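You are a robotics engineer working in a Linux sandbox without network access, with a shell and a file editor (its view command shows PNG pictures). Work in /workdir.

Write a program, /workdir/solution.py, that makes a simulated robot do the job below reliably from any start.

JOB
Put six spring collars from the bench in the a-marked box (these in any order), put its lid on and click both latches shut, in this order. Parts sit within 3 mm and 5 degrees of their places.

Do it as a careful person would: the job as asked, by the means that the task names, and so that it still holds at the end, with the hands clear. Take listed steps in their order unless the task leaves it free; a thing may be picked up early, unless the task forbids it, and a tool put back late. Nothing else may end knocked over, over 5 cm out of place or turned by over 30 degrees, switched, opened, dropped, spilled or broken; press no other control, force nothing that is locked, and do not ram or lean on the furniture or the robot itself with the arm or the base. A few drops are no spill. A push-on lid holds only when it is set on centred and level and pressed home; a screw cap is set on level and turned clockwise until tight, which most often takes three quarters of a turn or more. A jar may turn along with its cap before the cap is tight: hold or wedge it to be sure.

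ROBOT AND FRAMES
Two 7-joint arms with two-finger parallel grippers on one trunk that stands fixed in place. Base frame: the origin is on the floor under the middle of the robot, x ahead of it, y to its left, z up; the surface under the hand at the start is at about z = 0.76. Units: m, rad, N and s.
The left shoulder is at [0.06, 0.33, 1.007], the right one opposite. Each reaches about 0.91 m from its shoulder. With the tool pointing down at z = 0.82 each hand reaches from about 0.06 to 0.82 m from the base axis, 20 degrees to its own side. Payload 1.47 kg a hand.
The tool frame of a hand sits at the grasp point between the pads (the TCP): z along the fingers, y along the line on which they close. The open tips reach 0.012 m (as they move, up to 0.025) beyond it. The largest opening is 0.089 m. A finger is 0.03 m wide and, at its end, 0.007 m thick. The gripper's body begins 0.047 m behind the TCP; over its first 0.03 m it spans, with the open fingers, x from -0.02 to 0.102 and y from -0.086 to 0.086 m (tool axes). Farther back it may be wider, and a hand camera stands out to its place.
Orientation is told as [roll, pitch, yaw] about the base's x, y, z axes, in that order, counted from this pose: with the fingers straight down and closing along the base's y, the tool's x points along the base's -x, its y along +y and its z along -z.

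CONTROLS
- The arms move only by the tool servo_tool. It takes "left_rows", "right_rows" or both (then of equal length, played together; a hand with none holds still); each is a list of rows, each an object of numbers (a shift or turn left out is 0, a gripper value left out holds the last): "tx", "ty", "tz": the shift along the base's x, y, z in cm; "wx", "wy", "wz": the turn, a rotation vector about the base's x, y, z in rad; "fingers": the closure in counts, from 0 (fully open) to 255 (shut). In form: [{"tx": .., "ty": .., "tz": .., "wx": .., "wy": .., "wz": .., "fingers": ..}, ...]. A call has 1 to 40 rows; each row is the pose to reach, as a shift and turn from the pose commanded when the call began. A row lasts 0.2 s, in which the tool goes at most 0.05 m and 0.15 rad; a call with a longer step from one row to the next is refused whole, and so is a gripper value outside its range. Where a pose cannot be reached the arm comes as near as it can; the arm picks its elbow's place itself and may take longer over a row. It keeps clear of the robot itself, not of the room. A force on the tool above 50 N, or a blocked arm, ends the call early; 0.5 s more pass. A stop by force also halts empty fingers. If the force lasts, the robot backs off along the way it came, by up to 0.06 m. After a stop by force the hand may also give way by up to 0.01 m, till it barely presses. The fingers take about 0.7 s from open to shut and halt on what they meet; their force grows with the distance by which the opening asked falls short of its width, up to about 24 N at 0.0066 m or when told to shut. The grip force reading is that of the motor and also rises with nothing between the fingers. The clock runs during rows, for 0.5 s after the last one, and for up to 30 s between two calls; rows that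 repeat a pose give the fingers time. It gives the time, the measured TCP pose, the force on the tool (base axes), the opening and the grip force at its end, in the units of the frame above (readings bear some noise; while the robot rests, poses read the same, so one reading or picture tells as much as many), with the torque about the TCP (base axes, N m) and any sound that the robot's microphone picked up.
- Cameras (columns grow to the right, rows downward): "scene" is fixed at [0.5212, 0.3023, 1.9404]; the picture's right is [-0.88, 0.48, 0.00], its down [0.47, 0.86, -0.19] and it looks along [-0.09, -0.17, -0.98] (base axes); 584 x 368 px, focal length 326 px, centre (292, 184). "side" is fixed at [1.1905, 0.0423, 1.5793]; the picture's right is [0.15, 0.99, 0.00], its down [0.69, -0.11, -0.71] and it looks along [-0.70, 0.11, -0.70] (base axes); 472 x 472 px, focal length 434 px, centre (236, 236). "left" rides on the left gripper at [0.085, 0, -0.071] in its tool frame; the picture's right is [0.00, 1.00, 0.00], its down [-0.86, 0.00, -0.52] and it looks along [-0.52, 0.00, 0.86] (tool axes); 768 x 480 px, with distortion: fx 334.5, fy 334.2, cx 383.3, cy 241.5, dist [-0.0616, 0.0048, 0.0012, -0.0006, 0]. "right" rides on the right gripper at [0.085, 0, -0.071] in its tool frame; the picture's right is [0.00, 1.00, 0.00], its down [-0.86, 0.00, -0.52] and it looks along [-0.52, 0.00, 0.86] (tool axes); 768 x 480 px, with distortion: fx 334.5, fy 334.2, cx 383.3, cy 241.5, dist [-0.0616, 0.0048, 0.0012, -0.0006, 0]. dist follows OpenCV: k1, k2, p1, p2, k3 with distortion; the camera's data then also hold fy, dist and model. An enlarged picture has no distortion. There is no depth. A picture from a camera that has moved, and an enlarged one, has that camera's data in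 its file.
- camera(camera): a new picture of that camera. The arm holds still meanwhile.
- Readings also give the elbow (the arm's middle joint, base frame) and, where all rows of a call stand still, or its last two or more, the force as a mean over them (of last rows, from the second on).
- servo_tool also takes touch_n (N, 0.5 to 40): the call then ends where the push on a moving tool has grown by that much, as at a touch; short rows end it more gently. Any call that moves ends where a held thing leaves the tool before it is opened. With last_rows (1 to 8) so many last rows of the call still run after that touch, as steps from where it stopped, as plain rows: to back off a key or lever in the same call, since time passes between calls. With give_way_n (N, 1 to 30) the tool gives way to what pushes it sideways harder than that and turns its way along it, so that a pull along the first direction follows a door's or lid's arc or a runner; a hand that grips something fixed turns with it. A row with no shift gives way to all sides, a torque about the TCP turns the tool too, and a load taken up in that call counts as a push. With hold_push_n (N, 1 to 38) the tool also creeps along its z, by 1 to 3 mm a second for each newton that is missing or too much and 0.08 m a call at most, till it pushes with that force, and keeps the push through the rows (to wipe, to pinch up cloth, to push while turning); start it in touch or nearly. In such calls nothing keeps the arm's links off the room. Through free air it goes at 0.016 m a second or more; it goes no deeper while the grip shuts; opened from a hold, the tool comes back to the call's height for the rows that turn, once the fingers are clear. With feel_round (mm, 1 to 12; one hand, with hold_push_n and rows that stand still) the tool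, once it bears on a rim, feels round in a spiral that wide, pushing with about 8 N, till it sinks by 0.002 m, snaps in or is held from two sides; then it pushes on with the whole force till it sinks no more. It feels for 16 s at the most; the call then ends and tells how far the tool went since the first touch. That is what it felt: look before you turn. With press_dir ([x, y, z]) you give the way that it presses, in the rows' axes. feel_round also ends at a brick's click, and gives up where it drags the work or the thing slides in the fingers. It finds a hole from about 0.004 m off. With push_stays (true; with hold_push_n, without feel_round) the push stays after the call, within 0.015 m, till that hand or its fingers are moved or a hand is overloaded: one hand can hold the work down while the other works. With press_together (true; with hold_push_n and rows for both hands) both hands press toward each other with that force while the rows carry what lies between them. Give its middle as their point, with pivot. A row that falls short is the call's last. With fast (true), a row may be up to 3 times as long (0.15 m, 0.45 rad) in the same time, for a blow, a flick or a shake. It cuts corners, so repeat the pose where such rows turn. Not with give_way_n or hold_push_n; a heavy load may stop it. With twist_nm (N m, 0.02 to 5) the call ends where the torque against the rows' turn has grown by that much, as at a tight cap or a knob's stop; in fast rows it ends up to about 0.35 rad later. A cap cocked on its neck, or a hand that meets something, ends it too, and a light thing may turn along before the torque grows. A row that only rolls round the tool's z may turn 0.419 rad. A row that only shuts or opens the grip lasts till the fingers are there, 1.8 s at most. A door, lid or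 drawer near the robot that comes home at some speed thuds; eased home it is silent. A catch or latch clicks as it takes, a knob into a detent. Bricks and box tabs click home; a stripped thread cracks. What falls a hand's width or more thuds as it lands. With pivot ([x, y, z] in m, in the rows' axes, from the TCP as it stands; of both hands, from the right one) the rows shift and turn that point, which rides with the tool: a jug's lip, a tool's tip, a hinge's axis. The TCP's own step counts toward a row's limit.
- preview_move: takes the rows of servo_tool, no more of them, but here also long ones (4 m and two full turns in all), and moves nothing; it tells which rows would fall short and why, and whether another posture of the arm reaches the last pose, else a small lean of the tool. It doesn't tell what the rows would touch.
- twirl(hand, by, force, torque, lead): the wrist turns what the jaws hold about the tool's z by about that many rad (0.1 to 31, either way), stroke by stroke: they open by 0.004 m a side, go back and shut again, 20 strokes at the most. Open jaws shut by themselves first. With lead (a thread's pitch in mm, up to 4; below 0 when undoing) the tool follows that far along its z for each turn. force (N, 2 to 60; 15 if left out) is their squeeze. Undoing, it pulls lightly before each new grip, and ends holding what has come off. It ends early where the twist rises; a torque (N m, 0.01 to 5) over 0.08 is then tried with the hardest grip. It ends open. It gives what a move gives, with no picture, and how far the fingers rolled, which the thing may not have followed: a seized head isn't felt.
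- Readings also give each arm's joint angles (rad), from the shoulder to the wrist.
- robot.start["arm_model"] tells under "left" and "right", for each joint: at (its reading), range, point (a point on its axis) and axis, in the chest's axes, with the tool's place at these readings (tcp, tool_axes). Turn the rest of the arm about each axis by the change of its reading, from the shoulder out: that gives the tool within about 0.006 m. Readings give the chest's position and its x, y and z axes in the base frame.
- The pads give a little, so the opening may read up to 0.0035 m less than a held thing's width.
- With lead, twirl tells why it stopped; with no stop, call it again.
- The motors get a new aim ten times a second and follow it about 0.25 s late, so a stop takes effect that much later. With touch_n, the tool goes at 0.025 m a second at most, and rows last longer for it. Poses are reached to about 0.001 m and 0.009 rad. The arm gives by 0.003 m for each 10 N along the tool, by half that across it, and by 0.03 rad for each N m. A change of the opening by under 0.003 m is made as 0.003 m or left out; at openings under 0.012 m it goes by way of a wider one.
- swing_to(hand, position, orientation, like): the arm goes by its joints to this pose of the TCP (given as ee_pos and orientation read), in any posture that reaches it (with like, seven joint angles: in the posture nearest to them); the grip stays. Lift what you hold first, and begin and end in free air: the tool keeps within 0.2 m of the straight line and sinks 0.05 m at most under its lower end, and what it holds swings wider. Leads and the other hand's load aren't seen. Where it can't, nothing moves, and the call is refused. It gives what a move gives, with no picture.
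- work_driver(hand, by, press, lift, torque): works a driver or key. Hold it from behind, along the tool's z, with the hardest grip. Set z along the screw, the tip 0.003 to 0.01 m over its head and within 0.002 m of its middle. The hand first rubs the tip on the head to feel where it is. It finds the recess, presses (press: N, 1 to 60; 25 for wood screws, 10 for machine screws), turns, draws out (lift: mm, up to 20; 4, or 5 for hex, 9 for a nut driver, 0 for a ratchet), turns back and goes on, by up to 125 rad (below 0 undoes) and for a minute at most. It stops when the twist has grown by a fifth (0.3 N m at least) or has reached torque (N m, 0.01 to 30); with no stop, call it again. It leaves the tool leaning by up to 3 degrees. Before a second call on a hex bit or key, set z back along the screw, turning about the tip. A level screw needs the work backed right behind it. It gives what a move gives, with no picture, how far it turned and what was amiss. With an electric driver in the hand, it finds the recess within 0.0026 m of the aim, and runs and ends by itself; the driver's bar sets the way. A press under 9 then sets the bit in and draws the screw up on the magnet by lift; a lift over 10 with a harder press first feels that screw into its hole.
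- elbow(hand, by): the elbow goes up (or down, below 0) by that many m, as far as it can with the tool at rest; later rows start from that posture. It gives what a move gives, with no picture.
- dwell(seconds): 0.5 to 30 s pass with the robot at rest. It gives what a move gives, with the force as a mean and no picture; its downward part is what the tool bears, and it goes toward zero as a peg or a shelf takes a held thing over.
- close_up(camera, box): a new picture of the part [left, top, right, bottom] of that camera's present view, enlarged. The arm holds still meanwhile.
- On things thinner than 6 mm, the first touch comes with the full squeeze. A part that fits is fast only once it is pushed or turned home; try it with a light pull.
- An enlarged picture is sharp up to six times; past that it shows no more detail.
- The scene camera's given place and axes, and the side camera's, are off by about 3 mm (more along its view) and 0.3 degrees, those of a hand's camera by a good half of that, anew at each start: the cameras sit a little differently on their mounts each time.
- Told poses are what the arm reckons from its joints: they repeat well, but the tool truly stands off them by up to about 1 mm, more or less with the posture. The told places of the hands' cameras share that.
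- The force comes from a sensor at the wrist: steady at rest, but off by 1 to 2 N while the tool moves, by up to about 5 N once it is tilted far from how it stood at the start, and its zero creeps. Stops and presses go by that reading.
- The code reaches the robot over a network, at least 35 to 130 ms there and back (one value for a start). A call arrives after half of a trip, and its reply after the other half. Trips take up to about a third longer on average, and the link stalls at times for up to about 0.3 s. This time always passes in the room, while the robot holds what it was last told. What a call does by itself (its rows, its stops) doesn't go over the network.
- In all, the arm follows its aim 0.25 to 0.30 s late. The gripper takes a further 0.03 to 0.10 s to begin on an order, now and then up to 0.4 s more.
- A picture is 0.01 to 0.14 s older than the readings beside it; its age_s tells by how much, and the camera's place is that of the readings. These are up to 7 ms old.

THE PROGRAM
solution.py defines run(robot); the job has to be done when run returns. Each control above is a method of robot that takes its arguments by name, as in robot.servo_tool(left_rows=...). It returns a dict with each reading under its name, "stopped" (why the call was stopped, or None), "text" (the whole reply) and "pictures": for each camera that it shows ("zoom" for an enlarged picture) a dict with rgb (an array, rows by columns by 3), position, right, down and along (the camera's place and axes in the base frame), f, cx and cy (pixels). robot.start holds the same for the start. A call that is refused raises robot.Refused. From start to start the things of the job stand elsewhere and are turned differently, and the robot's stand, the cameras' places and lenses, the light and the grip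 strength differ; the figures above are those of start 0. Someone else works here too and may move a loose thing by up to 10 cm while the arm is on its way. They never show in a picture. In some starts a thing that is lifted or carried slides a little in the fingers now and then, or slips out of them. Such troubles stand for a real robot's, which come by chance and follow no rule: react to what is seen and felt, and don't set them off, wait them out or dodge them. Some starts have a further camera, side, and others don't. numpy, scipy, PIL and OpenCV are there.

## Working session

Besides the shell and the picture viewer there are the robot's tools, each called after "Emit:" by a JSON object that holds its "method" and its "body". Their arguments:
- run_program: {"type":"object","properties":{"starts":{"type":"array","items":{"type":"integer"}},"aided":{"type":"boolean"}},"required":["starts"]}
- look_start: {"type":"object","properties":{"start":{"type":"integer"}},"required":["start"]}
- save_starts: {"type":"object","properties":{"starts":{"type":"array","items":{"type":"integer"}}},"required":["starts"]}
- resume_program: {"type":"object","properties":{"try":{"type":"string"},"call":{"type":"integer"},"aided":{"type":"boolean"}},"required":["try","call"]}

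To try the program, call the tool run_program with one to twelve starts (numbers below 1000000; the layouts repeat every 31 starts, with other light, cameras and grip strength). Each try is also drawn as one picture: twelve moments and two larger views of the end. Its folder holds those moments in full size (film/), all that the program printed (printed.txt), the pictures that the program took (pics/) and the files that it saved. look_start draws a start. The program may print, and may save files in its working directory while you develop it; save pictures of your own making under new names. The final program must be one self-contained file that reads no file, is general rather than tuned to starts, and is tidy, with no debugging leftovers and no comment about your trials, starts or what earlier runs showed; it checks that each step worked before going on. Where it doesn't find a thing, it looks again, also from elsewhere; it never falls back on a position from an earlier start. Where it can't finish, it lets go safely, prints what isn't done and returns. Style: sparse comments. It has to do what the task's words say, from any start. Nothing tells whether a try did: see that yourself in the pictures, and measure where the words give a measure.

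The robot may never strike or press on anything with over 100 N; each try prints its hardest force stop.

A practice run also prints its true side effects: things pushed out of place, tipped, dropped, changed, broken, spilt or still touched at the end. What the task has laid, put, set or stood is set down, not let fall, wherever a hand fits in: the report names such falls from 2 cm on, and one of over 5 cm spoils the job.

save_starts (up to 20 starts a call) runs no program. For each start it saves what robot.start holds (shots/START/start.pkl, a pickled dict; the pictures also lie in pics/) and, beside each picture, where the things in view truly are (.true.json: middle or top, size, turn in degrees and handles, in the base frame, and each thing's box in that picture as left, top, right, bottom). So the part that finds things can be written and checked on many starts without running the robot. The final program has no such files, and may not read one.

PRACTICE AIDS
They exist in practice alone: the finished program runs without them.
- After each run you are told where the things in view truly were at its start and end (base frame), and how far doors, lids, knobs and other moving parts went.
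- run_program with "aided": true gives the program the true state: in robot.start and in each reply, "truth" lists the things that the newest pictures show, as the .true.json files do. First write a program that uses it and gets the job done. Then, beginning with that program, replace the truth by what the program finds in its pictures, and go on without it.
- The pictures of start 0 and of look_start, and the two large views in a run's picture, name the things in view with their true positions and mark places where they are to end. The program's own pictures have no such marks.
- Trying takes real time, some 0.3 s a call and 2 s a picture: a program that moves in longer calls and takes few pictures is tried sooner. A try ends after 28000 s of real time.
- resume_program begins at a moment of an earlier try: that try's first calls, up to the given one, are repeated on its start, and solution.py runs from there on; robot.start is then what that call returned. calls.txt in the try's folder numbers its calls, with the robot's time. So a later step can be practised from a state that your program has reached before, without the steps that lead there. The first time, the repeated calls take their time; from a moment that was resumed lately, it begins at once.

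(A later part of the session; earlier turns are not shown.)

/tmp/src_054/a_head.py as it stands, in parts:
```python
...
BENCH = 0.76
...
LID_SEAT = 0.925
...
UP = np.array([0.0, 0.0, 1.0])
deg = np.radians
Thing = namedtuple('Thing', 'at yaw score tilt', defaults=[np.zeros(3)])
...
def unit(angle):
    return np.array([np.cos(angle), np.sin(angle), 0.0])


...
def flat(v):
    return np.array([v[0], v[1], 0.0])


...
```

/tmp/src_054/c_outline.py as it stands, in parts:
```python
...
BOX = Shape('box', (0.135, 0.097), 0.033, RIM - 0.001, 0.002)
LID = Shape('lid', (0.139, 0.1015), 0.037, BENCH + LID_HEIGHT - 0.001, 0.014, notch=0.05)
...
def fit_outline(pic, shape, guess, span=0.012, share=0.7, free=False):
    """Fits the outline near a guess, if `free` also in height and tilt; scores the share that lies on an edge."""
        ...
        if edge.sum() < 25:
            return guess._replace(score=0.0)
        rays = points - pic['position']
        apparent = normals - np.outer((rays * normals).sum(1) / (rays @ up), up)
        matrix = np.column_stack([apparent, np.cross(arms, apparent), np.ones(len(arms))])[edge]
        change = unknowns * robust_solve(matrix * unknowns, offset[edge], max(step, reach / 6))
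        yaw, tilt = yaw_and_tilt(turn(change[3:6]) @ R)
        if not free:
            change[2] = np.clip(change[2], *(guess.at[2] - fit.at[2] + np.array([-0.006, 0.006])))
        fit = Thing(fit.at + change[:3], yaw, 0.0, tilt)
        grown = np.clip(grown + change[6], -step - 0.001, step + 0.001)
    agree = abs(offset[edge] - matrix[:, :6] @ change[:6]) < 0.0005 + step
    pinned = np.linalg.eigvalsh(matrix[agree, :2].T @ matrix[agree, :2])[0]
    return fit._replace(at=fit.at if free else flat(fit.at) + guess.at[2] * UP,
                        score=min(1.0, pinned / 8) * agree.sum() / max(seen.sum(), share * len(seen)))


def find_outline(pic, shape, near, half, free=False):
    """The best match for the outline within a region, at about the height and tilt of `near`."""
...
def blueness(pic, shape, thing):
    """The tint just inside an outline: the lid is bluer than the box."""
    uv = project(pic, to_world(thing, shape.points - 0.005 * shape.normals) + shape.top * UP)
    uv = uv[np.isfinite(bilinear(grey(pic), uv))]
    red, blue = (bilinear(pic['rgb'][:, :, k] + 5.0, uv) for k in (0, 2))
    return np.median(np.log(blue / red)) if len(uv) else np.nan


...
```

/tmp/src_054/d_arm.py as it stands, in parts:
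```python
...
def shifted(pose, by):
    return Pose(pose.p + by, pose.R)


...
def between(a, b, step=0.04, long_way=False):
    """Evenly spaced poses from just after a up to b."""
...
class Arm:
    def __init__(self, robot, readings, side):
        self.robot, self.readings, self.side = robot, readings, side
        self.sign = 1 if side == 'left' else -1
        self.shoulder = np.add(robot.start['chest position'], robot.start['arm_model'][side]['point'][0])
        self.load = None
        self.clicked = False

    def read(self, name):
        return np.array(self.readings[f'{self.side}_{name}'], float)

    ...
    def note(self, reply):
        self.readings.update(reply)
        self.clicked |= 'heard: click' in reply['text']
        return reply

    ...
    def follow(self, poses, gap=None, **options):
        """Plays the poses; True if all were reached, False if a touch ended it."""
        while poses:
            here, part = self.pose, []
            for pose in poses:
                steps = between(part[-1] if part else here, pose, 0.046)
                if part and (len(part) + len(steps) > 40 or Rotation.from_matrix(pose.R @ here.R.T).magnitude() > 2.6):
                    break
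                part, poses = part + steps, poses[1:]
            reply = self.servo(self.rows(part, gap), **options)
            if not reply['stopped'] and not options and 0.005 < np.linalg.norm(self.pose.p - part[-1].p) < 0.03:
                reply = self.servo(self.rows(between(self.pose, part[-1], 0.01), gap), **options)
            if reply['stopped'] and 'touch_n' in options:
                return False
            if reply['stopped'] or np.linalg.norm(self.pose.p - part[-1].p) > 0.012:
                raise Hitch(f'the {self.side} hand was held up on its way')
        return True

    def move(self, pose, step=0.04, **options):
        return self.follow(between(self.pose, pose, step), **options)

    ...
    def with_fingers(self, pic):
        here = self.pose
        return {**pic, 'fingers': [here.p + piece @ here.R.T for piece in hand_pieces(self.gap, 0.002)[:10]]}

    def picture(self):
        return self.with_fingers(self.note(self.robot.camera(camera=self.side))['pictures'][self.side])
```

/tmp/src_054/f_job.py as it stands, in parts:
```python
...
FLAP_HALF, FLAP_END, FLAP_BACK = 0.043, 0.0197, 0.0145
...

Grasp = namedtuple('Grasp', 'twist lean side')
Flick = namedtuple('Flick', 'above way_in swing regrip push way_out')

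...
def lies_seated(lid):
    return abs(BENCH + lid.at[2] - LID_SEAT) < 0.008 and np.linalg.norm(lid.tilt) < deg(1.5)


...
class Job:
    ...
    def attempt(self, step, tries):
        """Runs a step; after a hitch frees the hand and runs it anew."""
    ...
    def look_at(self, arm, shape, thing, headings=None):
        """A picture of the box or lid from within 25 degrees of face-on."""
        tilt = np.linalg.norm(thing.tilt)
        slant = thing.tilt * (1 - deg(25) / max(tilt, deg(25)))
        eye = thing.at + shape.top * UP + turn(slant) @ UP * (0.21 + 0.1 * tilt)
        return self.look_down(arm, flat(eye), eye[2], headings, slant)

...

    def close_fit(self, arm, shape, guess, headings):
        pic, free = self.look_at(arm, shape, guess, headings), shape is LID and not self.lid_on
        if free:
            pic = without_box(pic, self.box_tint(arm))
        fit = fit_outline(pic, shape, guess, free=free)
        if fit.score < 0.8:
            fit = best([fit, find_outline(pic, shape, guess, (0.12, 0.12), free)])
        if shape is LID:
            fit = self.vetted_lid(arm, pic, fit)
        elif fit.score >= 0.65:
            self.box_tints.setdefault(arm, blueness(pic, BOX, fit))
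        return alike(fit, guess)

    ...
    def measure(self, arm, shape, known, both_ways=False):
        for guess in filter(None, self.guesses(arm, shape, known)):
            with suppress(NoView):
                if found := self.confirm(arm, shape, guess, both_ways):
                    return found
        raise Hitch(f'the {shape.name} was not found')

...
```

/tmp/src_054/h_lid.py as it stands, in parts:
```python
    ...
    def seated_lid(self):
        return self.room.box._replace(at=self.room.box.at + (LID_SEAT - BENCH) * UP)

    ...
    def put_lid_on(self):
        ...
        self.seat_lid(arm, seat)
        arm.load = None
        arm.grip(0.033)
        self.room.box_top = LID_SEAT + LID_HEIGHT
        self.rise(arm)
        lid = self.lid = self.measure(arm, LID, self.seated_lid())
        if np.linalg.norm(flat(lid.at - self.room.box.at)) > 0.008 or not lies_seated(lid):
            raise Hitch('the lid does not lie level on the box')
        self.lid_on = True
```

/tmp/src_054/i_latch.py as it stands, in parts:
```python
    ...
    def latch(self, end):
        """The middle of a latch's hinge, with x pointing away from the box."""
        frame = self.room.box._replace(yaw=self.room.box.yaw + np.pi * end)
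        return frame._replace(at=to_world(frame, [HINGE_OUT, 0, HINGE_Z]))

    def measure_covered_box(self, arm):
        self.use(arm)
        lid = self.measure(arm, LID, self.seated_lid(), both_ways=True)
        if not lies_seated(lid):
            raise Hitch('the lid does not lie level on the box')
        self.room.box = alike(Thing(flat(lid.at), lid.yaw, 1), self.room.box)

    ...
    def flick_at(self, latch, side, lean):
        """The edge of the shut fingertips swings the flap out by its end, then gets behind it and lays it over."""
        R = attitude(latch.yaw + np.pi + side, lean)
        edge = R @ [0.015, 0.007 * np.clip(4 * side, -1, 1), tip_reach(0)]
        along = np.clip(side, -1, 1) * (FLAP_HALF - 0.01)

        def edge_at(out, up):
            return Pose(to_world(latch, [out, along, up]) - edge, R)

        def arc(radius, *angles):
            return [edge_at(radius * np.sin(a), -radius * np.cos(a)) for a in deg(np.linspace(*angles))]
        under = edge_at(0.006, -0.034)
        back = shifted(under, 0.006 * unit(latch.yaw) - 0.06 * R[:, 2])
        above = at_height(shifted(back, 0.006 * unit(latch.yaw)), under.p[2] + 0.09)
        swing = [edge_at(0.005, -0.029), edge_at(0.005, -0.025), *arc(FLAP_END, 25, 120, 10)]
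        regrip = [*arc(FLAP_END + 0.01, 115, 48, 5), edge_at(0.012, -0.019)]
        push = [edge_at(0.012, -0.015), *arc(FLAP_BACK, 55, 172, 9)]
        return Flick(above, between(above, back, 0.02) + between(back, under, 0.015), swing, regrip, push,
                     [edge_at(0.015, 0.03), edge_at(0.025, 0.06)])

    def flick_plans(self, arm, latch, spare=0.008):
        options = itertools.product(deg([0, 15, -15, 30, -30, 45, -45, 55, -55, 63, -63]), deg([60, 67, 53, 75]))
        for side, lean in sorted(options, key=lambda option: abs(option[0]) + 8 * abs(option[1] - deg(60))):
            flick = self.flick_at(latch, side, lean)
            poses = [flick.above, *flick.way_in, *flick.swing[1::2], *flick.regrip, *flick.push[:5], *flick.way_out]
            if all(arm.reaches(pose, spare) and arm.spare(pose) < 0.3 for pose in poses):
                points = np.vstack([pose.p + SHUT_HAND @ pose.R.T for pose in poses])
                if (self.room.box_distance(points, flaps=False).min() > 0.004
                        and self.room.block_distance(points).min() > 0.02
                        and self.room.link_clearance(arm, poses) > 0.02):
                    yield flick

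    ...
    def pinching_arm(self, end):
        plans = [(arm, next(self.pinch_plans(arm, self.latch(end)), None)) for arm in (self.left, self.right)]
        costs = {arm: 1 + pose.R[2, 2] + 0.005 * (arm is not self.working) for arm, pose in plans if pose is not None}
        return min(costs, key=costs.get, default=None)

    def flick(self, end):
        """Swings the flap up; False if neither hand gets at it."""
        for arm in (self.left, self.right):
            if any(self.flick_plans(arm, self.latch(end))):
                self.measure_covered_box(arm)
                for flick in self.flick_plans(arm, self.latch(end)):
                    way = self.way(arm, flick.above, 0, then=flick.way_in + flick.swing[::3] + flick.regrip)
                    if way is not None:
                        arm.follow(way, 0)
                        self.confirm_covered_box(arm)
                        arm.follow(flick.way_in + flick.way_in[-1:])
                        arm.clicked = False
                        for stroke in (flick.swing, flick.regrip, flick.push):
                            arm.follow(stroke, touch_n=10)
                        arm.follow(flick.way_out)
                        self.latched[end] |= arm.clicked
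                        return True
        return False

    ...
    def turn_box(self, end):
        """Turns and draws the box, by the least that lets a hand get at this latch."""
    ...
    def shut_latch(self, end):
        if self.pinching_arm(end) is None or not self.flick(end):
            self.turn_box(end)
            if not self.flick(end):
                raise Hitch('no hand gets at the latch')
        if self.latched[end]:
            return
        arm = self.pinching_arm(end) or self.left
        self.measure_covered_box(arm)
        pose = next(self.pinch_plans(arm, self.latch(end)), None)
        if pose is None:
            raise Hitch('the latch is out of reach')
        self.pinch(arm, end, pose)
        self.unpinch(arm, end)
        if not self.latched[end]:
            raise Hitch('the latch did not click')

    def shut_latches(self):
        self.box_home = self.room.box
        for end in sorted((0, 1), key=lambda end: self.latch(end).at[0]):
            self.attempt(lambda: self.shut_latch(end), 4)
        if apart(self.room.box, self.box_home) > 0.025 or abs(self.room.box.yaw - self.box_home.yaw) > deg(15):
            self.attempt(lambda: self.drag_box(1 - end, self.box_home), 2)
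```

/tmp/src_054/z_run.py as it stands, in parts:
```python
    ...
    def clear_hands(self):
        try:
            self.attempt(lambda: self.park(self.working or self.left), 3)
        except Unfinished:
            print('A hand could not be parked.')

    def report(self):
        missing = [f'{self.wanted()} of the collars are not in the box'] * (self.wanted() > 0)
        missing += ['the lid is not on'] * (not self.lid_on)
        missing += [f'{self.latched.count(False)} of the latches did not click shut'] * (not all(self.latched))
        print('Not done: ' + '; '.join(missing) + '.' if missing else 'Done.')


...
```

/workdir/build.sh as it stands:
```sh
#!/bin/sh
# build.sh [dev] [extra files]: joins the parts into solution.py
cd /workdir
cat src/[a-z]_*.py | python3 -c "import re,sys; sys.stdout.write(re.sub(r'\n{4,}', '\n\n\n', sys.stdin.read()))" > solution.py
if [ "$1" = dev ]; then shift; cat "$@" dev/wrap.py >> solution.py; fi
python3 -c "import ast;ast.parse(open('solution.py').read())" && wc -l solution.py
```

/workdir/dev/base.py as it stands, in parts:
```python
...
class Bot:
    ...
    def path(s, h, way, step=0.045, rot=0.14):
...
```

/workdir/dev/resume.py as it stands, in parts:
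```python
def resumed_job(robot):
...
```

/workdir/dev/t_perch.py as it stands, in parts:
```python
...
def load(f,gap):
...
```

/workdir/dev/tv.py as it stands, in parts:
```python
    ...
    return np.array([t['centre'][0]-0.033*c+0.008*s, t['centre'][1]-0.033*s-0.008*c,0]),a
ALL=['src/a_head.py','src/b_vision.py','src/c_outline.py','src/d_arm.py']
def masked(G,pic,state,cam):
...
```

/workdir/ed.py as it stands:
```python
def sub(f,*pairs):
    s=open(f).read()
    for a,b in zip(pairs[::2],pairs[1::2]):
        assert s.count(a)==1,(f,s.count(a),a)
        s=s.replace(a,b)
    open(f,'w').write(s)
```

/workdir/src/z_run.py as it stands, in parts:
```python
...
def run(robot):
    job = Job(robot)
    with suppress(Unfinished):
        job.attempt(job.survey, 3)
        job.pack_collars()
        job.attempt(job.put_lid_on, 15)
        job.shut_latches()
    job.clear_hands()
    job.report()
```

View /tmp/m2.png

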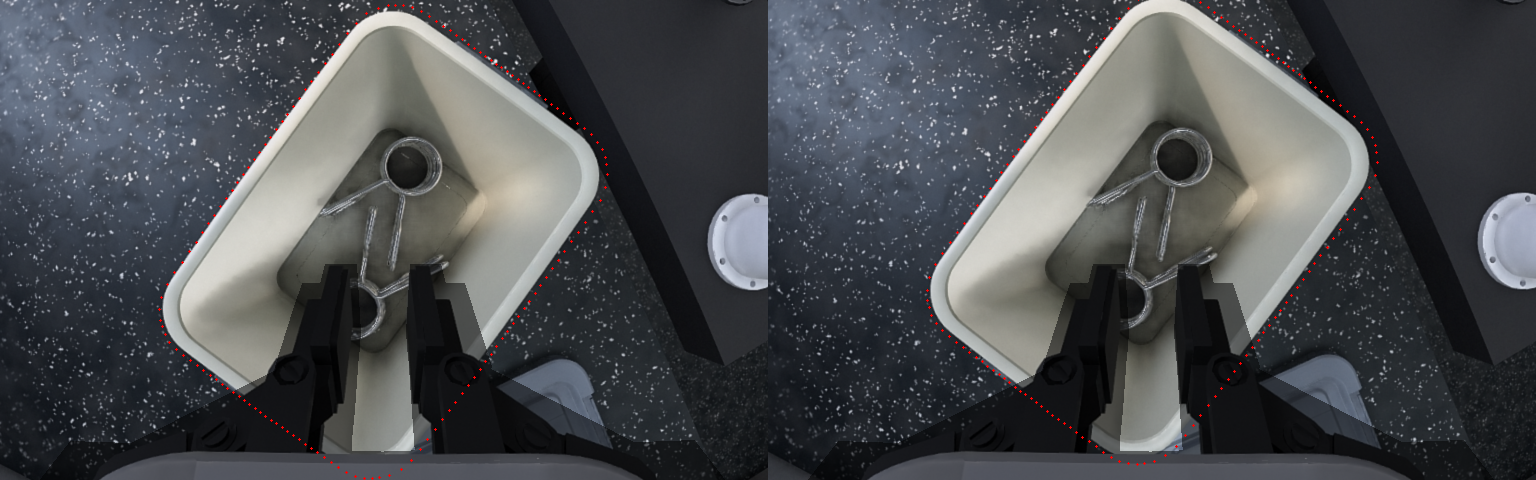

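```bash
cd /workdir; cat > dev/t_stats.py <<'EOF'
import sys; sys.path.insert(0,'dev')
from t_perch import *
import glob, os
from multiprocessing import Pool
def one(d):
    fs=sorted(f[:-4] for f in glob.glob(d+'/pics/*_left.png')+glob.glob(d+'/pics/*_right.png') if '/000_' not in f)
    box=[];lid=[]
    for f in fs:
        j=json.load(open(f+'.json'))
        if j['along'][2]>-0.995 or not 1.13<j['position'][2]<1.16: continue
        pic=load(f,0.088 if not box else 0.044)
        if len(box)<1:
            fit=find_outline(pic,BOX,Thing(flat(pic['position']),0,0),(0.05,0.05),True)
            if fit.score>0.8: box.append((fit.at[2],np.linalg.norm(fit.tilt)))
        elif j['position'][2]>1.148:
            fit=find_outline(pic,LID,Thing(flat(pic['position'])+(LID_SEAT-BENCH)*UP,0,0),(0.03,0.03),True)
            if fit.score>0.8: lid.append((f[-5],fit.at[2]+BENCH-LID_SEAT,np.linalg.norm(fit.tilt),fit.score))
    return d,box,lid
with Pool(6) as p:
    for d,box,lid in p.map(one,sorted(glob.glob('runs/054_*')+glob.glob('runs/042_*'))):
        print(d[5:],'box',['%.1f %.1f'%(1000*z,np.degrees(t)) for z,t in box],'lid',' '.join('%s%.1f/%.1f'%('R' if s=='r' else '',1000*z,np.degrees(t)) for s,z,t,sc in lid[:12]),'min score %.2f'%min([x[3] for x in lid] or [0]))
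EOF
python dev/t_stats.py; python - <<'EOF'
import sys; sys.path.insert(0,'dev')
from t_perch import *
for n in ('166','183'):
    pic=load(f'runs/054_start176/pics/{n}_left',0.023)
    f=fit_outline(pic,BOX,Thing(np.array([0.4945,0.108,0]),deg(27.1),1),free=True); print(pic['position'],f)
EOF
```

```text
042_start126 box ['-3.8 0.2'] lid -3.2/0.4 -3.9/0.3 -3.7/0.2 -4.1/0.4 -4.0/0.2 -4.3/0.1 -4.1/0.2 -4.1/0.3 min score 0.94
042_start127 box ['-1.2 0.0'] lid 0.3/0.1 0.4/0.1 0.4/0.1 0.4/0.1 0.2/0.1 0.3/0.1 0.3/0.1 0.4/0.1 0.1/0.1 min score 1.00
042_start128 box ['-3.8 0.3'] lid  min score 0.00
042_start130 box ['1.8 0.1'] lid 1.3/0.0 1.4/0.0 1.5/0.2 1.5/0.1 1.6/0.2 1.4/0.0 1.8/0.2 1.4/0.2 1.4/0.1 min score 0.99
042_start132 box ['-0.5 0.1'] lid 0.3/0.2 0.5/0.2 0.6/0.1 0.5/0.2 1.2/0.1 0.5/0.1 0.7/0.1 0.8/0.1 0.3/0.2 min score 0.99
042_start134 box ['3.3 0.1'] lid 4.2/0.2 3.8/0.1 3.8/0.1 3.9/0.3 3.7/0.2 3.4/0.1 4.1/0.1 3.9/0.2 3.2/0.2 min score 0.91
042_start138 box ['-2.5 0.2'] lid -1.6/0.1 -1.3/0.2 -2.0/0.3 -1.4/0.1 -1.7/0.3 -1.3/0.1 -1.4/0.3 -1.7/0.3 -1.5/0.1 min score 0.99
042_start140 box ['-4.8 0.3'] lid -3.2/0.1 -3.9/0.1 -3.8/0.3 -4.3/0.1 -4.3/0.4 -3.6/0.3 -4.0/0.1 -3.6/0.3 -3.8/0.1 -3.9/0.3 -3.5/0.1 -3.8/0.3 min score 0.86
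042_start141 box ['-0.5 0.6'] lid -0.3/0.0 -0.5/0.2 -0.3/0.2 -0.2/0.2 0.2/0.2 0.1/0.2 -0.6/0.1 0.2/0.3 -0.4/0.1 min score 0.92
042_start144 box ['0.7 0.1'] lid 0.2/0.2 -0.0/0.2 0.2/0.1 0.2/0.2 0.1/0.1 0.2/0.2 0.0/0.1 -0.0/0.1 0.2/0.2 min score 0.94
042_start149 box ['2.1 0.2'] lid 2.7/0.2 2.2/0.2 2.4/0.2 2.2/0.2 1.7/0.1 1.8/0.2 2.2/0.2 2.3/0.2 2.4/0.2 2.0/0.2 2.3/0.3 2.1/0.1 min score 0.87
042_start154 box ['-2.4 0.3'] lid -1.7/0.1 -2.7/0.2 -1.9/0.3 -1.9/0.2 -1.8/0.2 -1.7/0.2 -2.3/0.1 -1.6/0.4 -2.5/0.2 -2.0/0.3 -2.3/0.2 -2.0/0.3 min score 0.88
054_start155 box ['-0.0 0.3'] lid 0.4/0.2 -0.2/0.2 -0.2/0.1 4.6/1.9 4.5/2.2 4.4/2.2 4.6/1.9 4.7/2.0 4.6/2.2 4.5/2.2 4.8/1.9 4.3/1.9 min score 0.91
054_start156 box ['-0.1 0.3'] lid 0.6/0.1 -0.7/0.3 -0.3/0.1 -0.5/0.2 -0.3/0.0 R3.4/0.1 R3.0/0.1 R3.5/0.1 R3.9/0.1 min score 0.87
054_start160 box ['-2.4 0.1'] lid -1.5/0.2 -2.3/0.1 -1.8/0.2 -2.1/0.1 -2.0/0.2 -1.9/0.2 -2.4/0.2 -2.2/0.2 -2.2/0.2 min score 0.97
054_start162 box ['0.4 0.1'] lid 0.2/0.3 -0.4/0.2 -0.2/0.1 -0.0/0.1 -0.4/0.1 0.0/0.1 -0.1/0.3 -0.0/0.1 -0.2/0.2 min score 0.94
054_start164 box ['-4.4 0.2'] lid -2.4/0.2 -2.4/0.2 -2.6/0.3 -2.4/0.2 -2.6/0.3 -2.5/0.2 -2.6/0.3 -2.7/0.3 -2.4/0.2 min score 1.00
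054_start166 box ['0.6 0.2'] lid 2.0/0.2 1.6/0.2 1.3/0.3 1.4/0.2 1.2/0.2 1.2/0.5 1.4/0.2 1.3/0.5 1.7/0.1 min score 0.91
054_start167 box ['-0.4 0.1'] lid 0.8/0.1 0.1/0.1 0.3/0.2 0.5/0.1 0.8/0.2 R-3.7/0.1 R-2.8/0.1 R-2.9/0.1 R-3.2/0.1 min score 0.88
054_start168 box ['-1.7 0.1'] lid -1.0/0.2 -1.0/0.1 -1.4/0.2 -1.7/0.0 -2.5/0.2 -2.3/0.2 -1.5/0.0 -2.2/0.1 -1.9/0.0 min score 0.94
054_start170 box ['-2.3 0.2'] lid -0.9/0.2 R1.7/0.1 R1.7/0.2 R1.6/0.1 R2.2/0.1 R1.4/0.3 R1.5/0.1 -1.6/0.3 -1.5/0.1 min score 0.88
054_start173 box ['-5.4 0.2'] lid -4.2/0.1 -5.1/0.1 -5.2/0.2 -4.6/0.2 -4.9/0.2 -5.2/0.2 -4.8/0.1 -5.0/0.2 -4.8/0.1 min score 0.94
054_start174 box ['-1.0 0.2'] lid 0.6/0.1 0.0/0.1 -0.3/0.0 -0.2/0.0 0.3/0.0 0.1/0.1 -0.1/0.1 min score 0.88
054_start176 box ['-6.8 0.2'] lid -15.3/1.0 -14.9/0.9 -15.0/0.9 -15.1/1.0 -15.9/1.1 -15.7/1.2 -15.1/1.0 -6.5/0.2 -6.8/0.1 -6.5/0.2 -6.7/0.1 -6.9/0.1 min score 0.94
[0.5504 0.2501 1.2792] Thing(at=array([ 0.4934,  0.107 , -0.0063]), yaw=np.float64(0.4711576269981171), score=np.float64(1.0), tilt=array([-0.0157, -0.003 ,  0.    ]))
[0.4921 0.2078 1.2694] Thing(at=array([ 0.4948,  0.1058, -0.0098]), yaw=np.float64(0.4717716104888225), score=np.float64(1.0), tilt=array([-0.0064, -0.0009,  0.    ]))
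```

```bash
cd /workdir; python - <<'EOF'
from ed import sub
sub('src/c_outline.py', "np.array([-0.006, 0.006])", "np.array([-0.012, 0.012])")
sub('src/d_arm.py', """        self.clicked = False

""", """        self.clicked = False
        self.camera_ahead = 0.0

""", """        return self.with_fingers(self.note(self.robot.camera(camera=self.side))['pictures'][self.side])
""", """        pic = self.with_fingers(self.note(self.robot.camera(camera=self.side))['pictures'][self.side])
        return {**pic, 'position': np.add(pic['position'], np.multiply(self.camera_ahead, pic['along']))}
""")
sub('src/f_job.py', "'above way_in swing regrip push way_out'", "'above way_in strokes way_out'",
"Grasp = namedtuple(", "SWING, LAY_OVER = 0, 1\n\nGrasp = namedtuple(",
"< 0.008 and np.linalg.norm(lid.tilt) < deg(1.5)", "< 0.01 and np.linalg.norm(lid.tilt) < deg(1.1)",
"""    def close_fit(self, arm, shape, guess, headings):
        pic, free = self.look_at(arm, shape, guess, headings), shape is LID and not self.lid_on
""", """    def calibrate(self, arm, pic, box):
        \"\"\"The open box shows its tint in this camera and, by its known height, where the camera truly sits.\"\"\"
        self.box_tints[arm] = blueness(pic, BOX, box)
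        free = fit_outline(pic, BOX, box, free=True)
        if free.score > 0.8 and abs(free.at[2]) < 0.012:
            arm.camera_ahead = free.at[2]

    def close_fit(self, arm, shape, guess, headings):
        pic, free = self.look_at(arm, shape, guess, headings), shape is LID
""", """        elif fit.score >= 0.65:
            self.box_tints.setdefault(arm, blueness(pic, BOX, fit))
""", """        elif fit.score >= 0.65 and arm not in self.box_tints:
            self.calibrate(arm, pic, fit)
""")
sub('src/h_lid.py', """        self.lid_on = True
""", """        self.lid_on = True

    def cover_box(self):
        if not self.lid_on:
            self.attempt(self.put_lid_on, 15)
""")
sub('src/z_run.py', "job.attempt(job.put_lid_on, 15)", "job.cover_box()")
sub('src/i_latch.py', """        lid = self.measure(arm, LID, self.seated_lid(), both_ways=True)
        if not lies_seated(lid):
""", """        lid = self.lid = self.measure(arm, LID, self.seated_lid(), both_ways=True)
        if not lies_seated(lid):
            self.lid_on = any(self.latched)
""", '''"""The edge of the shut fingertips swings the flap out by its end, then gets behind it and lays it over."""''',
'''"""The edge of the shut fingertips swings the flap out by its end, or gets behind it and lays it over."""''',
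"""        regrip = [*arc(FLAP_END + 0.01, 115, 48, 5), edge_at(0.012, -0.019)]
        push = [edge_at(0.012, -0.015), *arc(FLAP_BACK, 55, 172, 9)]
        return Flick(above, between(above, back, 0.02) + between(back, under, 0.015), swing, regrip, push,
                     [edge_at(0.015, 0.03), edge_at(0.025, 0.06)])
""", """        lay_over = [edge_at(0.012, -0.019), edge_at(0.012, -0.015), *arc(FLAP_BACK, 55, 172, 9)]
        return Flick(above, between(above, back, 0.02) + between(back, under, 0.015), (swing, lay_over),
                     [edge_at(0.027, 0.014), edge_at(0.027, 0.06)])
""", """            poses = [flick.above, *flick.way_in, *flick.swing[1::2], *flick.regrip, *flick.push[:5], *flick.way_out]
""", """            poses = [flick.above, *flick.way_in, *flick.strokes[SWING][1::2], *flick.strokes[LAY_OVER][:6],
                     *flick.way_out]
""", """    def flick(self, end):
        \"\"\"Swings the flap up; False if neither hand gets at it.\"\"\"
        for arm in (self.left, self.right):
            if any(self.flick_plans(arm, self.latch(end))):
                self.measure_covered_box(arm)
                for flick in self.flick_plans(arm, self.latch(end)):
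                    way = self.way(arm, flick.above, 0, then=flick.way_in + flick.swing[::3] + flick.regrip)
""", """    def flick(self, end, stroke, spare):
        \"\"\"Makes one stroke at the flap; False if neither hand gets at it.\"\"\"
        for arm in (self.left, self.right):
            if any(self.flick_plans(arm, self.latch(end), spare)):
                self.measure_covered_box(arm)
                for flick in self.flick_plans(arm, self.latch(end), spare):
                    way = self.way(arm, flick.above, 0, then=flick.way_in + flick.strokes[stroke][::3] + flick.way_out)
""", """                        for stroke in (flick.swing, flick.regrip, flick.push):
                            arm.follow(stroke, touch_n=10)
""", """                        arm.follow(flick.strokes[stroke], touch_n=10)
""", """        return False

    def pinch(""", """        return False

    def raise_flap(self, end):
        \"\"\"A stiff hinge can jolt the lid out of its seat, so the lid is looked at between the two strokes.\"\"\"
        return self.flick(end, SWING, 0.008) and self.flick(end, LAY_OVER, 0.004)

    def pinch(""", "def flick_plans(self, arm, latch, spare=0.008):", "def flick_plans(self, arm, latch, spare):",
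"""        if self.pinching_arm(end) is None or not self.flick(end):
            self.turn_box(end)
            if not self.flick(end):
""", """        self.cover_box()
        if self.pinching_arm(end) is None or not self.raise_flap(end):
            self.turn_box(end)
            if not self.raise_flap(end):
""")
EOF
cat src/e_room.py; cat > dev/r_perch.py <<'EOF'
def run(robot):
    job = resumed_job(robot); arm = job.working = job.left
    job.room.box = Thing(np.array([0.5015, 0.2645, 0]), deg(-149.3), 1); job.room.box_top = 0.941; job.lid_on = True
    job.lid_home = Thing(np.array([0.511, 0.579, 0]), deg(-166), 1)
    arm.follow([shifted(arm.pose, 0.01 * unit(deg(-149.3))), shifted(arm.pose, 0.01 * unit(deg(-149.3)) + 0.05 * UP)])
    with suppress(Unfinished):
        job.shut_latches()
    job.clear_hands(); job.report()
EOF
./build.sh dev dev/resume.py dev/r_perch.py
```

```text
# ---------------------------------------------------------------- keeping clear

COLLAR_BODY = np.vstack([COIL[::3, ::2].reshape(-1, 3), HANDLES[:, ::2].reshape(-1, 3)])
LINK_RADIUS = 0.052


class Room:
    """What is known of the things on the bench, and ways for a hand between them."""

    def __init__(self, blocked):
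        self.blocked = cKDTree(blocked[:, :2]) if len(blocked) else None
        self.box, self.box_top = None, RIM
        self.collars = []

    def box_distance(self, points, flaps=True):
        if self.box is None:
            return points[:, 2] - self.box_top
        x, y, z = (local := to_local(self.box, points)).T
        wall = BOX.outside(local) + np.interp(z, [BENCH, 0.9, 0.915], [0.014, 0.008, -0.004])
        out, low = (0.16, 0.895) if flaps else (0.142, 0.914)
        latch = np.max([abs(x) - out, abs(y) - 0.05, low - z], axis=0)
        return np.maximum(np.minimum(wall, latch), z - self.box_top)

    def beside_box(self, pose, load, margin):
        """The pose, moved out from the box till the load can pass its rim and latches."""
        away, shadow = unit(bearing(pose.p - self.box.at)), load @ pose.R.T * [1, 1, 0] + HINGE_Z * UP
        while self.box_distance(flat(pose.p) + shadow).min() < margin:
            pose = shifted(pose, 0.005 * away)
        return pose

    def block_distance(self, points):
        if self.blocked is None:
            return np.ones(len(points))
        beside = self.blocked.query(points[:, :2], distance_upper_bound=0.12)[0]
        return np.maximum(beside - 0.015, points[:, 2] - 1.07)

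    def distance(self, points):
        return np.minimum(self.box_distance(points), self.block_distance(points))

    def collar_distance(self, points, collars):
        low = points[points[:, 2] < RING_TOP + 0.03]
        if not len(low) or not collars:
            return 0.03
        return cKDTree(np.vstack([to_world(collar, COLLAR_BODY) for collar in collars])).query(low)[0].min()

    def link_clearance(self, arm, poses):
        centres = []
        for pose in poses:
            flange, elbow = pose.p - WRIST_BACK * pose.R[:, 2], arm.posture(pose)[2]
            centres += [pose.p - 0.2 * pose.R[:, 2], *np.linspace(flange, elbow, 7)]
        return self.distance(np.array(centres)).min() - LINK_RADIUS

    def clearance(self, arm, poses, body, floor=RING_TOP):
        points = np.vstack([pose.p + body @ pose.R.T for pose in poses])
        return min(self.distance(points).min(), points[:, 2].min() - floor, self.link_clearance(arm, poses))

    def routes(self, arm, start, goal, body, present=False, margin=0.025):
        """Ways from start to goal: up, across and down, or else straight. `body` is the hand and load in tool axes."""
        ends = min(self.clearance(arm, [pose], body) for pose in (start, goal))
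        margin = min(margin, ends - 0.25 * abs(ends) - 0.001)
        level = min(max(start.p[2], goal.p[2]), 1.0)
        for z in (level, *(z for z in (0.88, 0.94, 1.0, 1.05, 1.12, 1.18) if z > level + 0.01), BENCH):
            a, b = (at_height(pose, max(z, pose.p[2])) for pose in (start, goal))
            for long_way in (False, True):
                poses = between(a, b, long_way=long_way)
                if a.p[2] > start.p[2] + 0.002:
                    poses = between(start, a) + [a] + poses
                if b.p[2] > goal.p[2] + 0.002:
                    poses = poses + [b] + between(b, goal)
                poses = [arm.pulled_in(pose, min(0.006, arm.spare(goal))) for pose in poses]
                if arm.roll_allows(start, poses, present) and self.clearance(arm, poses, body) > margin:
                    yield poses


def hand_body(gap, load=None):
    return np.vstack(hand_pieces(gap) + ([] if load is None else [load]))


def in_tool(pose, points):
    return (points - pose.p) @ pose.R
1595 solution.py
```

Emit:
{"method": "resume_program", "body": {"try": "054_start155", "call": 187, "aided": true}}

```text
start 155: the program ran to its end; ended at 570 s after 161 calls; force stops 0; side effects: none; picture: runs/060_start155/film.png
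truly, at the start (base frame, m): spring collar middle [0.412, -0.054, 0.771], turned -7.0 degrees; A-marked box top [0.504, 0.268, 0.763], turned -149.0 degrees; spring collar middle [0.557, -0.04, 0.771], turned 0.0 degrees; spring collar middle [0.41, 0.04, 0.771], turned 0.0 degrees; spring collar middle [0.613, -0.191, 0.771], turned -7.0 degrees; spring collar middle [0.69, 0.028, 0.771], turned -92.0 degrees; spring collar middle [0.441, -0.172, 0.771], turned -12.0 degrees; A-marked box middle [0.504, 0.268, 0.848], turned -149.0 degrees; A-marked box lid middle [0.511, 0.579, 0.768], turned -166.0 degrees; A-marked box rear latch middle [0.384, 0.195, 0.911], turned to 165.0 degrees (shut 0.0, open 165.0); grey latch tongue middle [0.376, 0.19, 0.904], turned to 0.0 degrees (shut 0.0, open 20.0); collar grip middle [0.391, -0.066, 0.775], turned to -0.0 degrees (shut 0.0, open 40.0); collar grip middle [0.419, -0.181, 0.775], turned to -0.0 degrees (shut 0.0, open 40.0); collar grip middle [0.39, 0.026, 0.775], turned to -0.0 degrees (shut 0.0, open 40.0); collar grip middle [0.538, -0.054, 0.775], turned to -0.0 degrees (shut 0.0, open 40.0); collar grip middle [0.592, -0.202, 0.775], turned to -0.0 degrees (shut 0.0, open 40.0)
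truly, at the end (base frame, m): A-marked box middle [0.502, 0.264, 0.848], turned -149.0 degrees; A-marked box lid middle [0.502, 0.264, 0.933], turned -149.0 degrees; grey strap end middle [0.468, 0.243, 0.937], turned to 0.0 degrees (shut 0.0, open 33.0); A-marked box lid handle middle [0.502, 0.264, 0.937], slid to -0.0 (shut 0.0, open 0.022); grey strap end middle [0.537, 0.285, 0.937], turned to 0.0 degrees (shut 0.0, open 33.0); grey latch tongue middle [0.389, 0.197, 0.943], turned to -0.0 degrees (shut 0.0, open 20.0); A-marked box rear latch middle [0.383, 0.193, 0.933], turned to -0.0 degrees (shut 0.0, open 165.0); grey latch tongue middle [0.615, 0.332, 0.943], turned to -0.0 degrees (shut 0.0, open 20.0); A-marked box front latch middle [0.621, 0.336, 0.933], turned to -0.0 degrees (shut 0.0, open 165.0)
truly, parts that move: A-marked box rear latch turns from 0 (shut) to 165 (open) degrees: 165 at the start, -0 to 165 on the way, -0 at the end; grey latch tongue turns from 0 (shut) to 20 (open) degrees: 0 at the start, 0 to 0 on the way, -0 at the end; collar grip turns from 0 (shut) to 40 (open) degrees: -0 at the start, -0 to -0 on the way, -0 at the end; collar grip turns from 0 (shut) to 40 (open) degrees: -0 at the start, -0 to -0 on the way, -0 at the end; collar grip turns from 0 (shut) to 40 (open) degrees: -0 at the start, -0 to -0 on the way, -0 at the end; collar grip turns from 0 (shut) to 40 (open) degrees: -0 at the start, -0 to -0 on the way, -0 at the end; collar grip turns from 0 (shut) to 40 (open) degrees: -0 at the start, -0 to -0 on the way, -0 at the end; grey latch tongue turns from 0 (shut) to 20 (open) degrees: -0 at the start, -0 to -0 on the way, -0 at the end
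the lid does not lie level on the box; trying again
the lid slipped from the fingers; trying again
Done.
```

```bash
cd /workdir; cut -c1-230 runs/060_start155/log.txt | sed -e 's/ q [-0-9. ]* ez [0-9.]*//' -e 's/<shut_latch.*shut_latches//' | grep -v "look_down" | awk 'NR>4' | head -130
```

```text
      truth ('C', 0.462, 0.231, 0.774, 34.0, 0) ('C', 0.535, 0.296, 0.774, -147.0, 0) ('C', 0.535, 0.299, 0.795, -146.0, 1) ('C', 0.47, 0.241, 0.815, 40.0, 2)
4 320.5 resumed_job right
5 322.1  l 3 [0.346, 0.1441, 0.9812] F [0.0, 0.0, 0.3] gap 0.0   
      truth ('rear', 59.8)
 ## the lid does not lie level on the box; trying again
21 342.1 go<pick_lid<put_lid_on<cover_box l 9 [0.5074, 0.2678, 1.006] F [0.1, -0.1, 0.6] gap 0.0308   
22 343.1 pick_lid<put_lid_on<cover_box l 2 [0.5063, 0.2667, 0.9773] F [0.2, -0.1, 0.6] gap 0.0308   
23 345.8 touch<pick_lid<put_lid_on<cover_box l 13 [0.5059, 0.2666, 0.9662] F [-0.2, -0.1, 0.8] gap 0.0308 TOUCH  
24 346.6 grip<pick_lid<put_lid_on<cover_box l 1 [0.506, 0.2666, 0.9662] F [0.2, 0.0, 0.7] gap 0.0308   
25 348.2 press<pick_lid<put_lid_on<cover_box l 5 [0.5073, 0.2662, 0.964] F [0.5, -0.1, 8.5] gap 0.0312   
26 349.4 grip<pick_lid<put_lid_on<cover_box l 1 [0.507, 0.2672, 0.9642] F [-3.7, 1.5, 10.5] gap 0.0268   
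27 351.3 grip<pick_lid<put_lid_on<cover_box l 1 [0.5069, 0.267, 0.9652] F [0.3, -0.3, 2.6] gap 0.0304   
28 352.9 press<pick_lid<put_lid_on<cover_box l 5 [0.5076, 0.2667, 0.9636] F [0.1, 0.0, 9.1] gap 0.0312   
29 354.1 grip<pick_lid<put_lid_on<cover_box l 1 [0.5072, 0.2673, 0.9642] F [-2.9, 1.0, 11.2] gap 0.0268   
30 356.1 carry_lid<put_lid_on<cover_box l 6 [0.5024, 0.2647, 0.9941] F [0.5, -0.2, -0.5] gap 0.0268   
      truth ('LID', 0.501, 0.264, 0.961, -150.0, 1)
31 357.1 carry_lid<put_lid_on<cover_box l 1 [0.5032, 0.2661, 0.9998] F [0.5, 0.1, -0.6] gap 0.0268   
      truth ('LID', 0.502, 0.266, 0.966, -149.0, 0)
32 357.5 touch<seat_lid<put_lid_on<cover_box l 16 [0.5026, 0.2651, 1.0004] F [0.3, -0.1, 0.7] gap 0.0 STOP stopped in row 1 (left hand): the held thing left 
      truth ('LID', 0.5, 0.265, 0.933, -150.0, 0)
 ## the lid slipped from the fingers; trying again
33 358.5 fallen_lid_guesses<guesses<measure<put_lid_on<cover_box l 2 [0.5029, 0.2655, 1.0799] F [0.5, -0.2, -0.1] gap 0.0   
45 376.4 go<pick_lid<put_lid_on<cover_box l 19 [0.4995, 0.2645, 1.0001] F [0.3, 0.1, 0.6] gap 0.0308   
46 377.4 pick_lid<put_lid_on<cover_box l 2 [0.4996, 0.265, 0.9716] F [0.2, 0.2, 0.5] gap 0.0308   
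47 379.9 touch<pick_lid<put_lid_on<cover_box l 13 [0.5005, 0.2645, 0.9612] F [0.0, -0.1, 0.8] gap 0.0308 TOUCH  
48 380.7 grip<pick_lid<put_lid_on<cover_box l 1 [0.5005, 0.2645, 0.9612] F [0.2, -0.2, 0.8] gap 0.0308   
49 382.3 press<pick_lid<put_lid_on<cover_box l 5 [0.5014, 0.2647, 0.9583] F [0.1, -0.2, 8.3] gap 0.0312   
50 383.5 grip<pick_lid<put_lid_on<cover_box l 1 [0.5013, 0.2651, 0.9586] F [0.2, 0.1, 8.8] gap 0.0268   
51 385.6 grip<pick_lid<put_lid_on<cover_box l 1 [0.5016, 0.2649, 0.9597] F [0.2, -0.3, 2.9] gap 0.0304   
52 387.2 press<pick_lid<put_lid_on<cover_box l 5 [0.5024, 0.2648, 0.9581] F [-0.6, -0.4, 7.8] gap 0.0312   
53 388.8 grip<pick_lid<put_lid_on<cover_box l 1 [0.5022, 0.265, 0.9586] F [0.6, -0.3, 9.0] gap 0.0268   
54 390.6 carry_lid<put_lid_on<cover_box l 6 [0.5024, 0.2651, 0.9949] F [0.2, 0.0, -0.2] gap 0.0268   
      truth ('LID', 0.501, 0.265, 0.961, -150.0, 1)
55 391.4 carry_lid<put_lid_on<cover_box l 1 [0.503, 0.2662, 1.0003] F [0.1, 0.0, -0.4] gap 0.0268   
      truth ('LID', 0.502, 0.266, 0.967, -149.0, 0)
56 394.7 touch<seat_lid<put_lid_on<cover_box l 16 [0.5031, 0.2652, 0.9666] F [-0.3, -0.4, 0.4] gap 0.0268 TOUCH  
      truth ('LID', 0.502, 0.265, 0.941, -149.0, 1)
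57 396.3 press<seat_lid<put_lid_on<cover_box l 5 [0.5034, 0.2657, 0.9631] F [-2.8, -0.2, 8.4] gap 0.0268   
      truth ('LID', 0.502, 0.265, 0.938, -149.0, 2)
58 400.3 press<seat_lid<put_lid_on<cover_box l 17 [0.5027, 0.2645, 0.9584] F [-6.5, -1.4, 10.4] gap 0.0268   
      truth ('LID', 0.501, 0.264, 0.933, -149.0, 0)
59 401.7 grip<put_lid_on<cover_box l 1 [0.5026, 0.2642, 0.9594] F [0.3, -0.3, 2.6] gap 0.0328   
60 402.9 rise<put_lid_on<cover_box l 3 [0.5036, 0.2659, 0.9922] F [0.5, -0.2, 0.6] gap 0.0328   
      truth ('rear', 59.9)
61 403.8 rise<put_lid_on<cover_box l 1 [0.5028, 0.2638, 0.9968] F [0.2, -0.1, 0.8] gap 0.0328   
73 421.6 flick<raise_flap l 21 [0.3513, 0.1275, 1.0063] F [0.4, 0.2, 0.5] gap 0.0   
74 423.8 flick<raise_flap l 6 [0.3304, 0.1025, 0.9772] F [0.4, 0.3, 0.3] gap 0.0   
75 423.8 picture<confirm_covered_box<flick<raise_flap left
76 426.5 flick<raise_flap l 10 [0.3658, 0.1543, 0.8873] F [0.3, 0.2, 0.4] gap 0.0   
77 429.6 flick<raise_flap l 12 [0.3561, 0.1482, 0.9308] F [0.4, 0.4, 0.1] gap 0.0   
      truth ('rear', 41.3)
78 430.9 flick<raise_flap l 2 [0.3478, 0.1432, 0.9811] F [0.3, 0.4, 0.4] gap 0.0   
88 447.0 flick<raise_flap l 21 [0.3515, 0.1279, 1.0054] F [0.2, 0.0, 0.6] gap 0.0   
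89 449.2 flick<raise_flap l 6 [0.3303, 0.1027, 0.977] F [-0.1, 0.3, 0.0] gap 0.0   
90 449.2 picture<confirm_covered_box<flick<raise_flap left
91 451.9 flick<raise_flap l 10 [0.3663, 0.1545, 0.8874] F [0.2, 0.1, 0.3] gap 0.0   
92 455.2 flick<raise_flap l 11 [0.3678, 0.1543, 0.9358] F [-3.7, -2.6, -0.1] gap 0.0   
      truth ('BOX', 0.501, 0.264, 0.849, -149.0, 0) ('rear', 12.8)
93 456.4 flick<raise_flap l 2 [0.349, 0.1454, 0.9809] F [0.0, 0.1, 0.1] gap 0.0   
      truth ('rear', 13.6)
103 469.7 go<pinch l 10 [0.3883, 0.1971, 0.993] F [0.3, -0.1, 0.9] gap 0.0444   
104 469.7 picture<confirm_covered_box<pinch left
105 470.9 pinch l 2 [0.3889, 0.1971, 0.9734] F [0.3, -0.4, 0.7] gap 0.0444   
106 473.5 touch<pinch l 11 [0.3899, 0.1972, 0.959] F [0.0, -0.3, 1.4] gap 0.0444 TOUCH  
      truth ('rear', 13.8)
107 475.1 press<pinch l 5 [0.3908, 0.1978, 0.9576] F [0.6, 2.1, 9.7] gap 0.0456   
      truth ('rear', 13.9)
108 480.7 grip<pinch l 1 [0.3902, 0.1959, 0.9607] F [-4.0, 0.1, 16.4] gap 0.0264  ['heard: click'] 
      truth ('BOX', 0.503, 0.265, 0.848, -149.0, 0) ('rear', -0.0)
109 483.0 grip<unpinch l 1 [0.3897, 0.1955, 0.9609] F [0.1, -0.3, 0.8] gap 0.0352   
110 485.0 rise<unpinch l 3 [0.3894, 0.1977, 0.9872] F [0.1, -0.3, 0.6] gap 0.0352   
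111 486.0 rise<unpinch l 2 [0.3896, 0.1955, 0.9971] F [0.2, -0.3, 0.7] gap 0.0352   
120 500.5 flick<raise_flap l 21 [0.6061, 0.407, 1.0089] F [-0.3, -0.6, 0.6] gap 0.0   
121 502.9 flick<raise_flap l 8 [0.6329, 0.4497, 0.9766] F [-0.4, -0.9, 0.4] gap 0.0   
122 502.9 picture<confirm_covered_box<flick<raise_flap left
123 505.6 flick<raise_flap l 10 [0.6178, 0.3919, 0.8872] F [-0.5, -0.7, 0.5] gap 0.0   
124 508.8 flick<raise_flap l 12 [0.628, 0.3987, 0.9321] F [-0.6, 2.4, 1.5] gap 0.0   
      truth ('front', 48.9)
125 509.9 flick<raise_flap l 2 [0.6361, 0.4009, 0.9808] F [-0.6, -0.8, 0.8] gap 0.0   
      truth ('front', 49.0)
133 520.6 raise_elbow<way<flick<raise_flap l 0 [0.4965, 0.2274, 1.0452] F [0.3, 0.2, 0.4] gap 0.0   
135 525.5 flick<raise_flap l 21 [0.6069, 0.4068, 1.0094] F [-0.3, -1.1, 0.7] gap 0.0   
136 527.7 flick<raise_flap l 8 [0.6333, 0.4484, 0.9763] F [-0.7, -0.7, 0.4] gap 0.0   
137 527.7 picture<confirm_covered_box<flick<raise_flap left
138 530.4 flick<raise_flap l 10 [0.6192, 0.3914, 0.8876] F [-0.7, -0.8, 0.7] gap 0.0   
139 533.7 flick<raise_flap l 11 [0.6164, 0.3915, 0.9348] F [2.7, 2.2, -0.7] gap 0.0   
      truth ('front', 12.7)
140 534.7 flick<raise_flap l 2 [0.6358, 0.3994, 0.9814] F [-0.8, 0.0, 0.4] gap 0.0   
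      truth ('front', 13.4)
150 550.4 go<pinch l 22 [0.6134, 0.3302, 0.9924] F [-0.1, -0.4, 0.8] gap 0.0448   
151 550.4 picture<confirm_covered_box<pinch left
152 551.5 pinch l 2 [0.6135, 0.3302, 0.9734] F [-0.1, -0.4, 0.9] gap 0.0448   
153 554.2 touch<pinch l 11 [0.6136, 0.3299, 0.9591] F [-0.2, -0.4, 1.9] gap 0.0448 TOUCH  
      truth ('front', 13.5)
154 555.9 press<pinch l 5 [0.6139, 0.3298, 0.9585] F [-2.0, 0.5, 8.3] gap 0.0456   
      truth ('front', 13.7)
155 561.4 grip<pinch l 1 [0.6153, 0.3307, 0.9613] F [1.3, 1.2, 13.0] gap 0.0264  ['heard: click'] 
      truth ('LID', 0.503, 0.264, 0.933, -149.0, 0) ('front', -0.0)
156 562.9 grip<unpinch l 1 [0.6153, 0.3308, 0.9614] F [0.1, -0.2, 0.5] gap 0.0344   
157 564.1 rise<unpinch l 3 [0.6131, 0.33, 0.9889] F [0.2, -0.3, 0.5] gap 0.0344   
158 564.9 rise<unpinch l 1 [0.6154, 0.3313, 0.9967] F [0.0, -0.2, 0.4] gap 0.0344   
159 566.3 raise_elbow<way<go<park<<lambda><clear_hands l 0 [0.6158, 0.3309, 0.9973] F [0.2, -0.4, 0.7] gap 0.0344   
161 569.8 go<park<<lambda><clear_hands l 14 [0.2994, 0.5598, 1.1495] F [0.1, -0.1, 0.6] gap 0.0344   
 ## Done.
```

```bash
cd /workdir; ./build.sh; awk 'length>120' solution.py; python -m pyflakes solution.py 2>/dev/null; cp solution.py /tmp/solution_061.py; rm -rf /tmp/src_061; cp -r src /tmp/src_061
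```

```text
1515 solution.py
```

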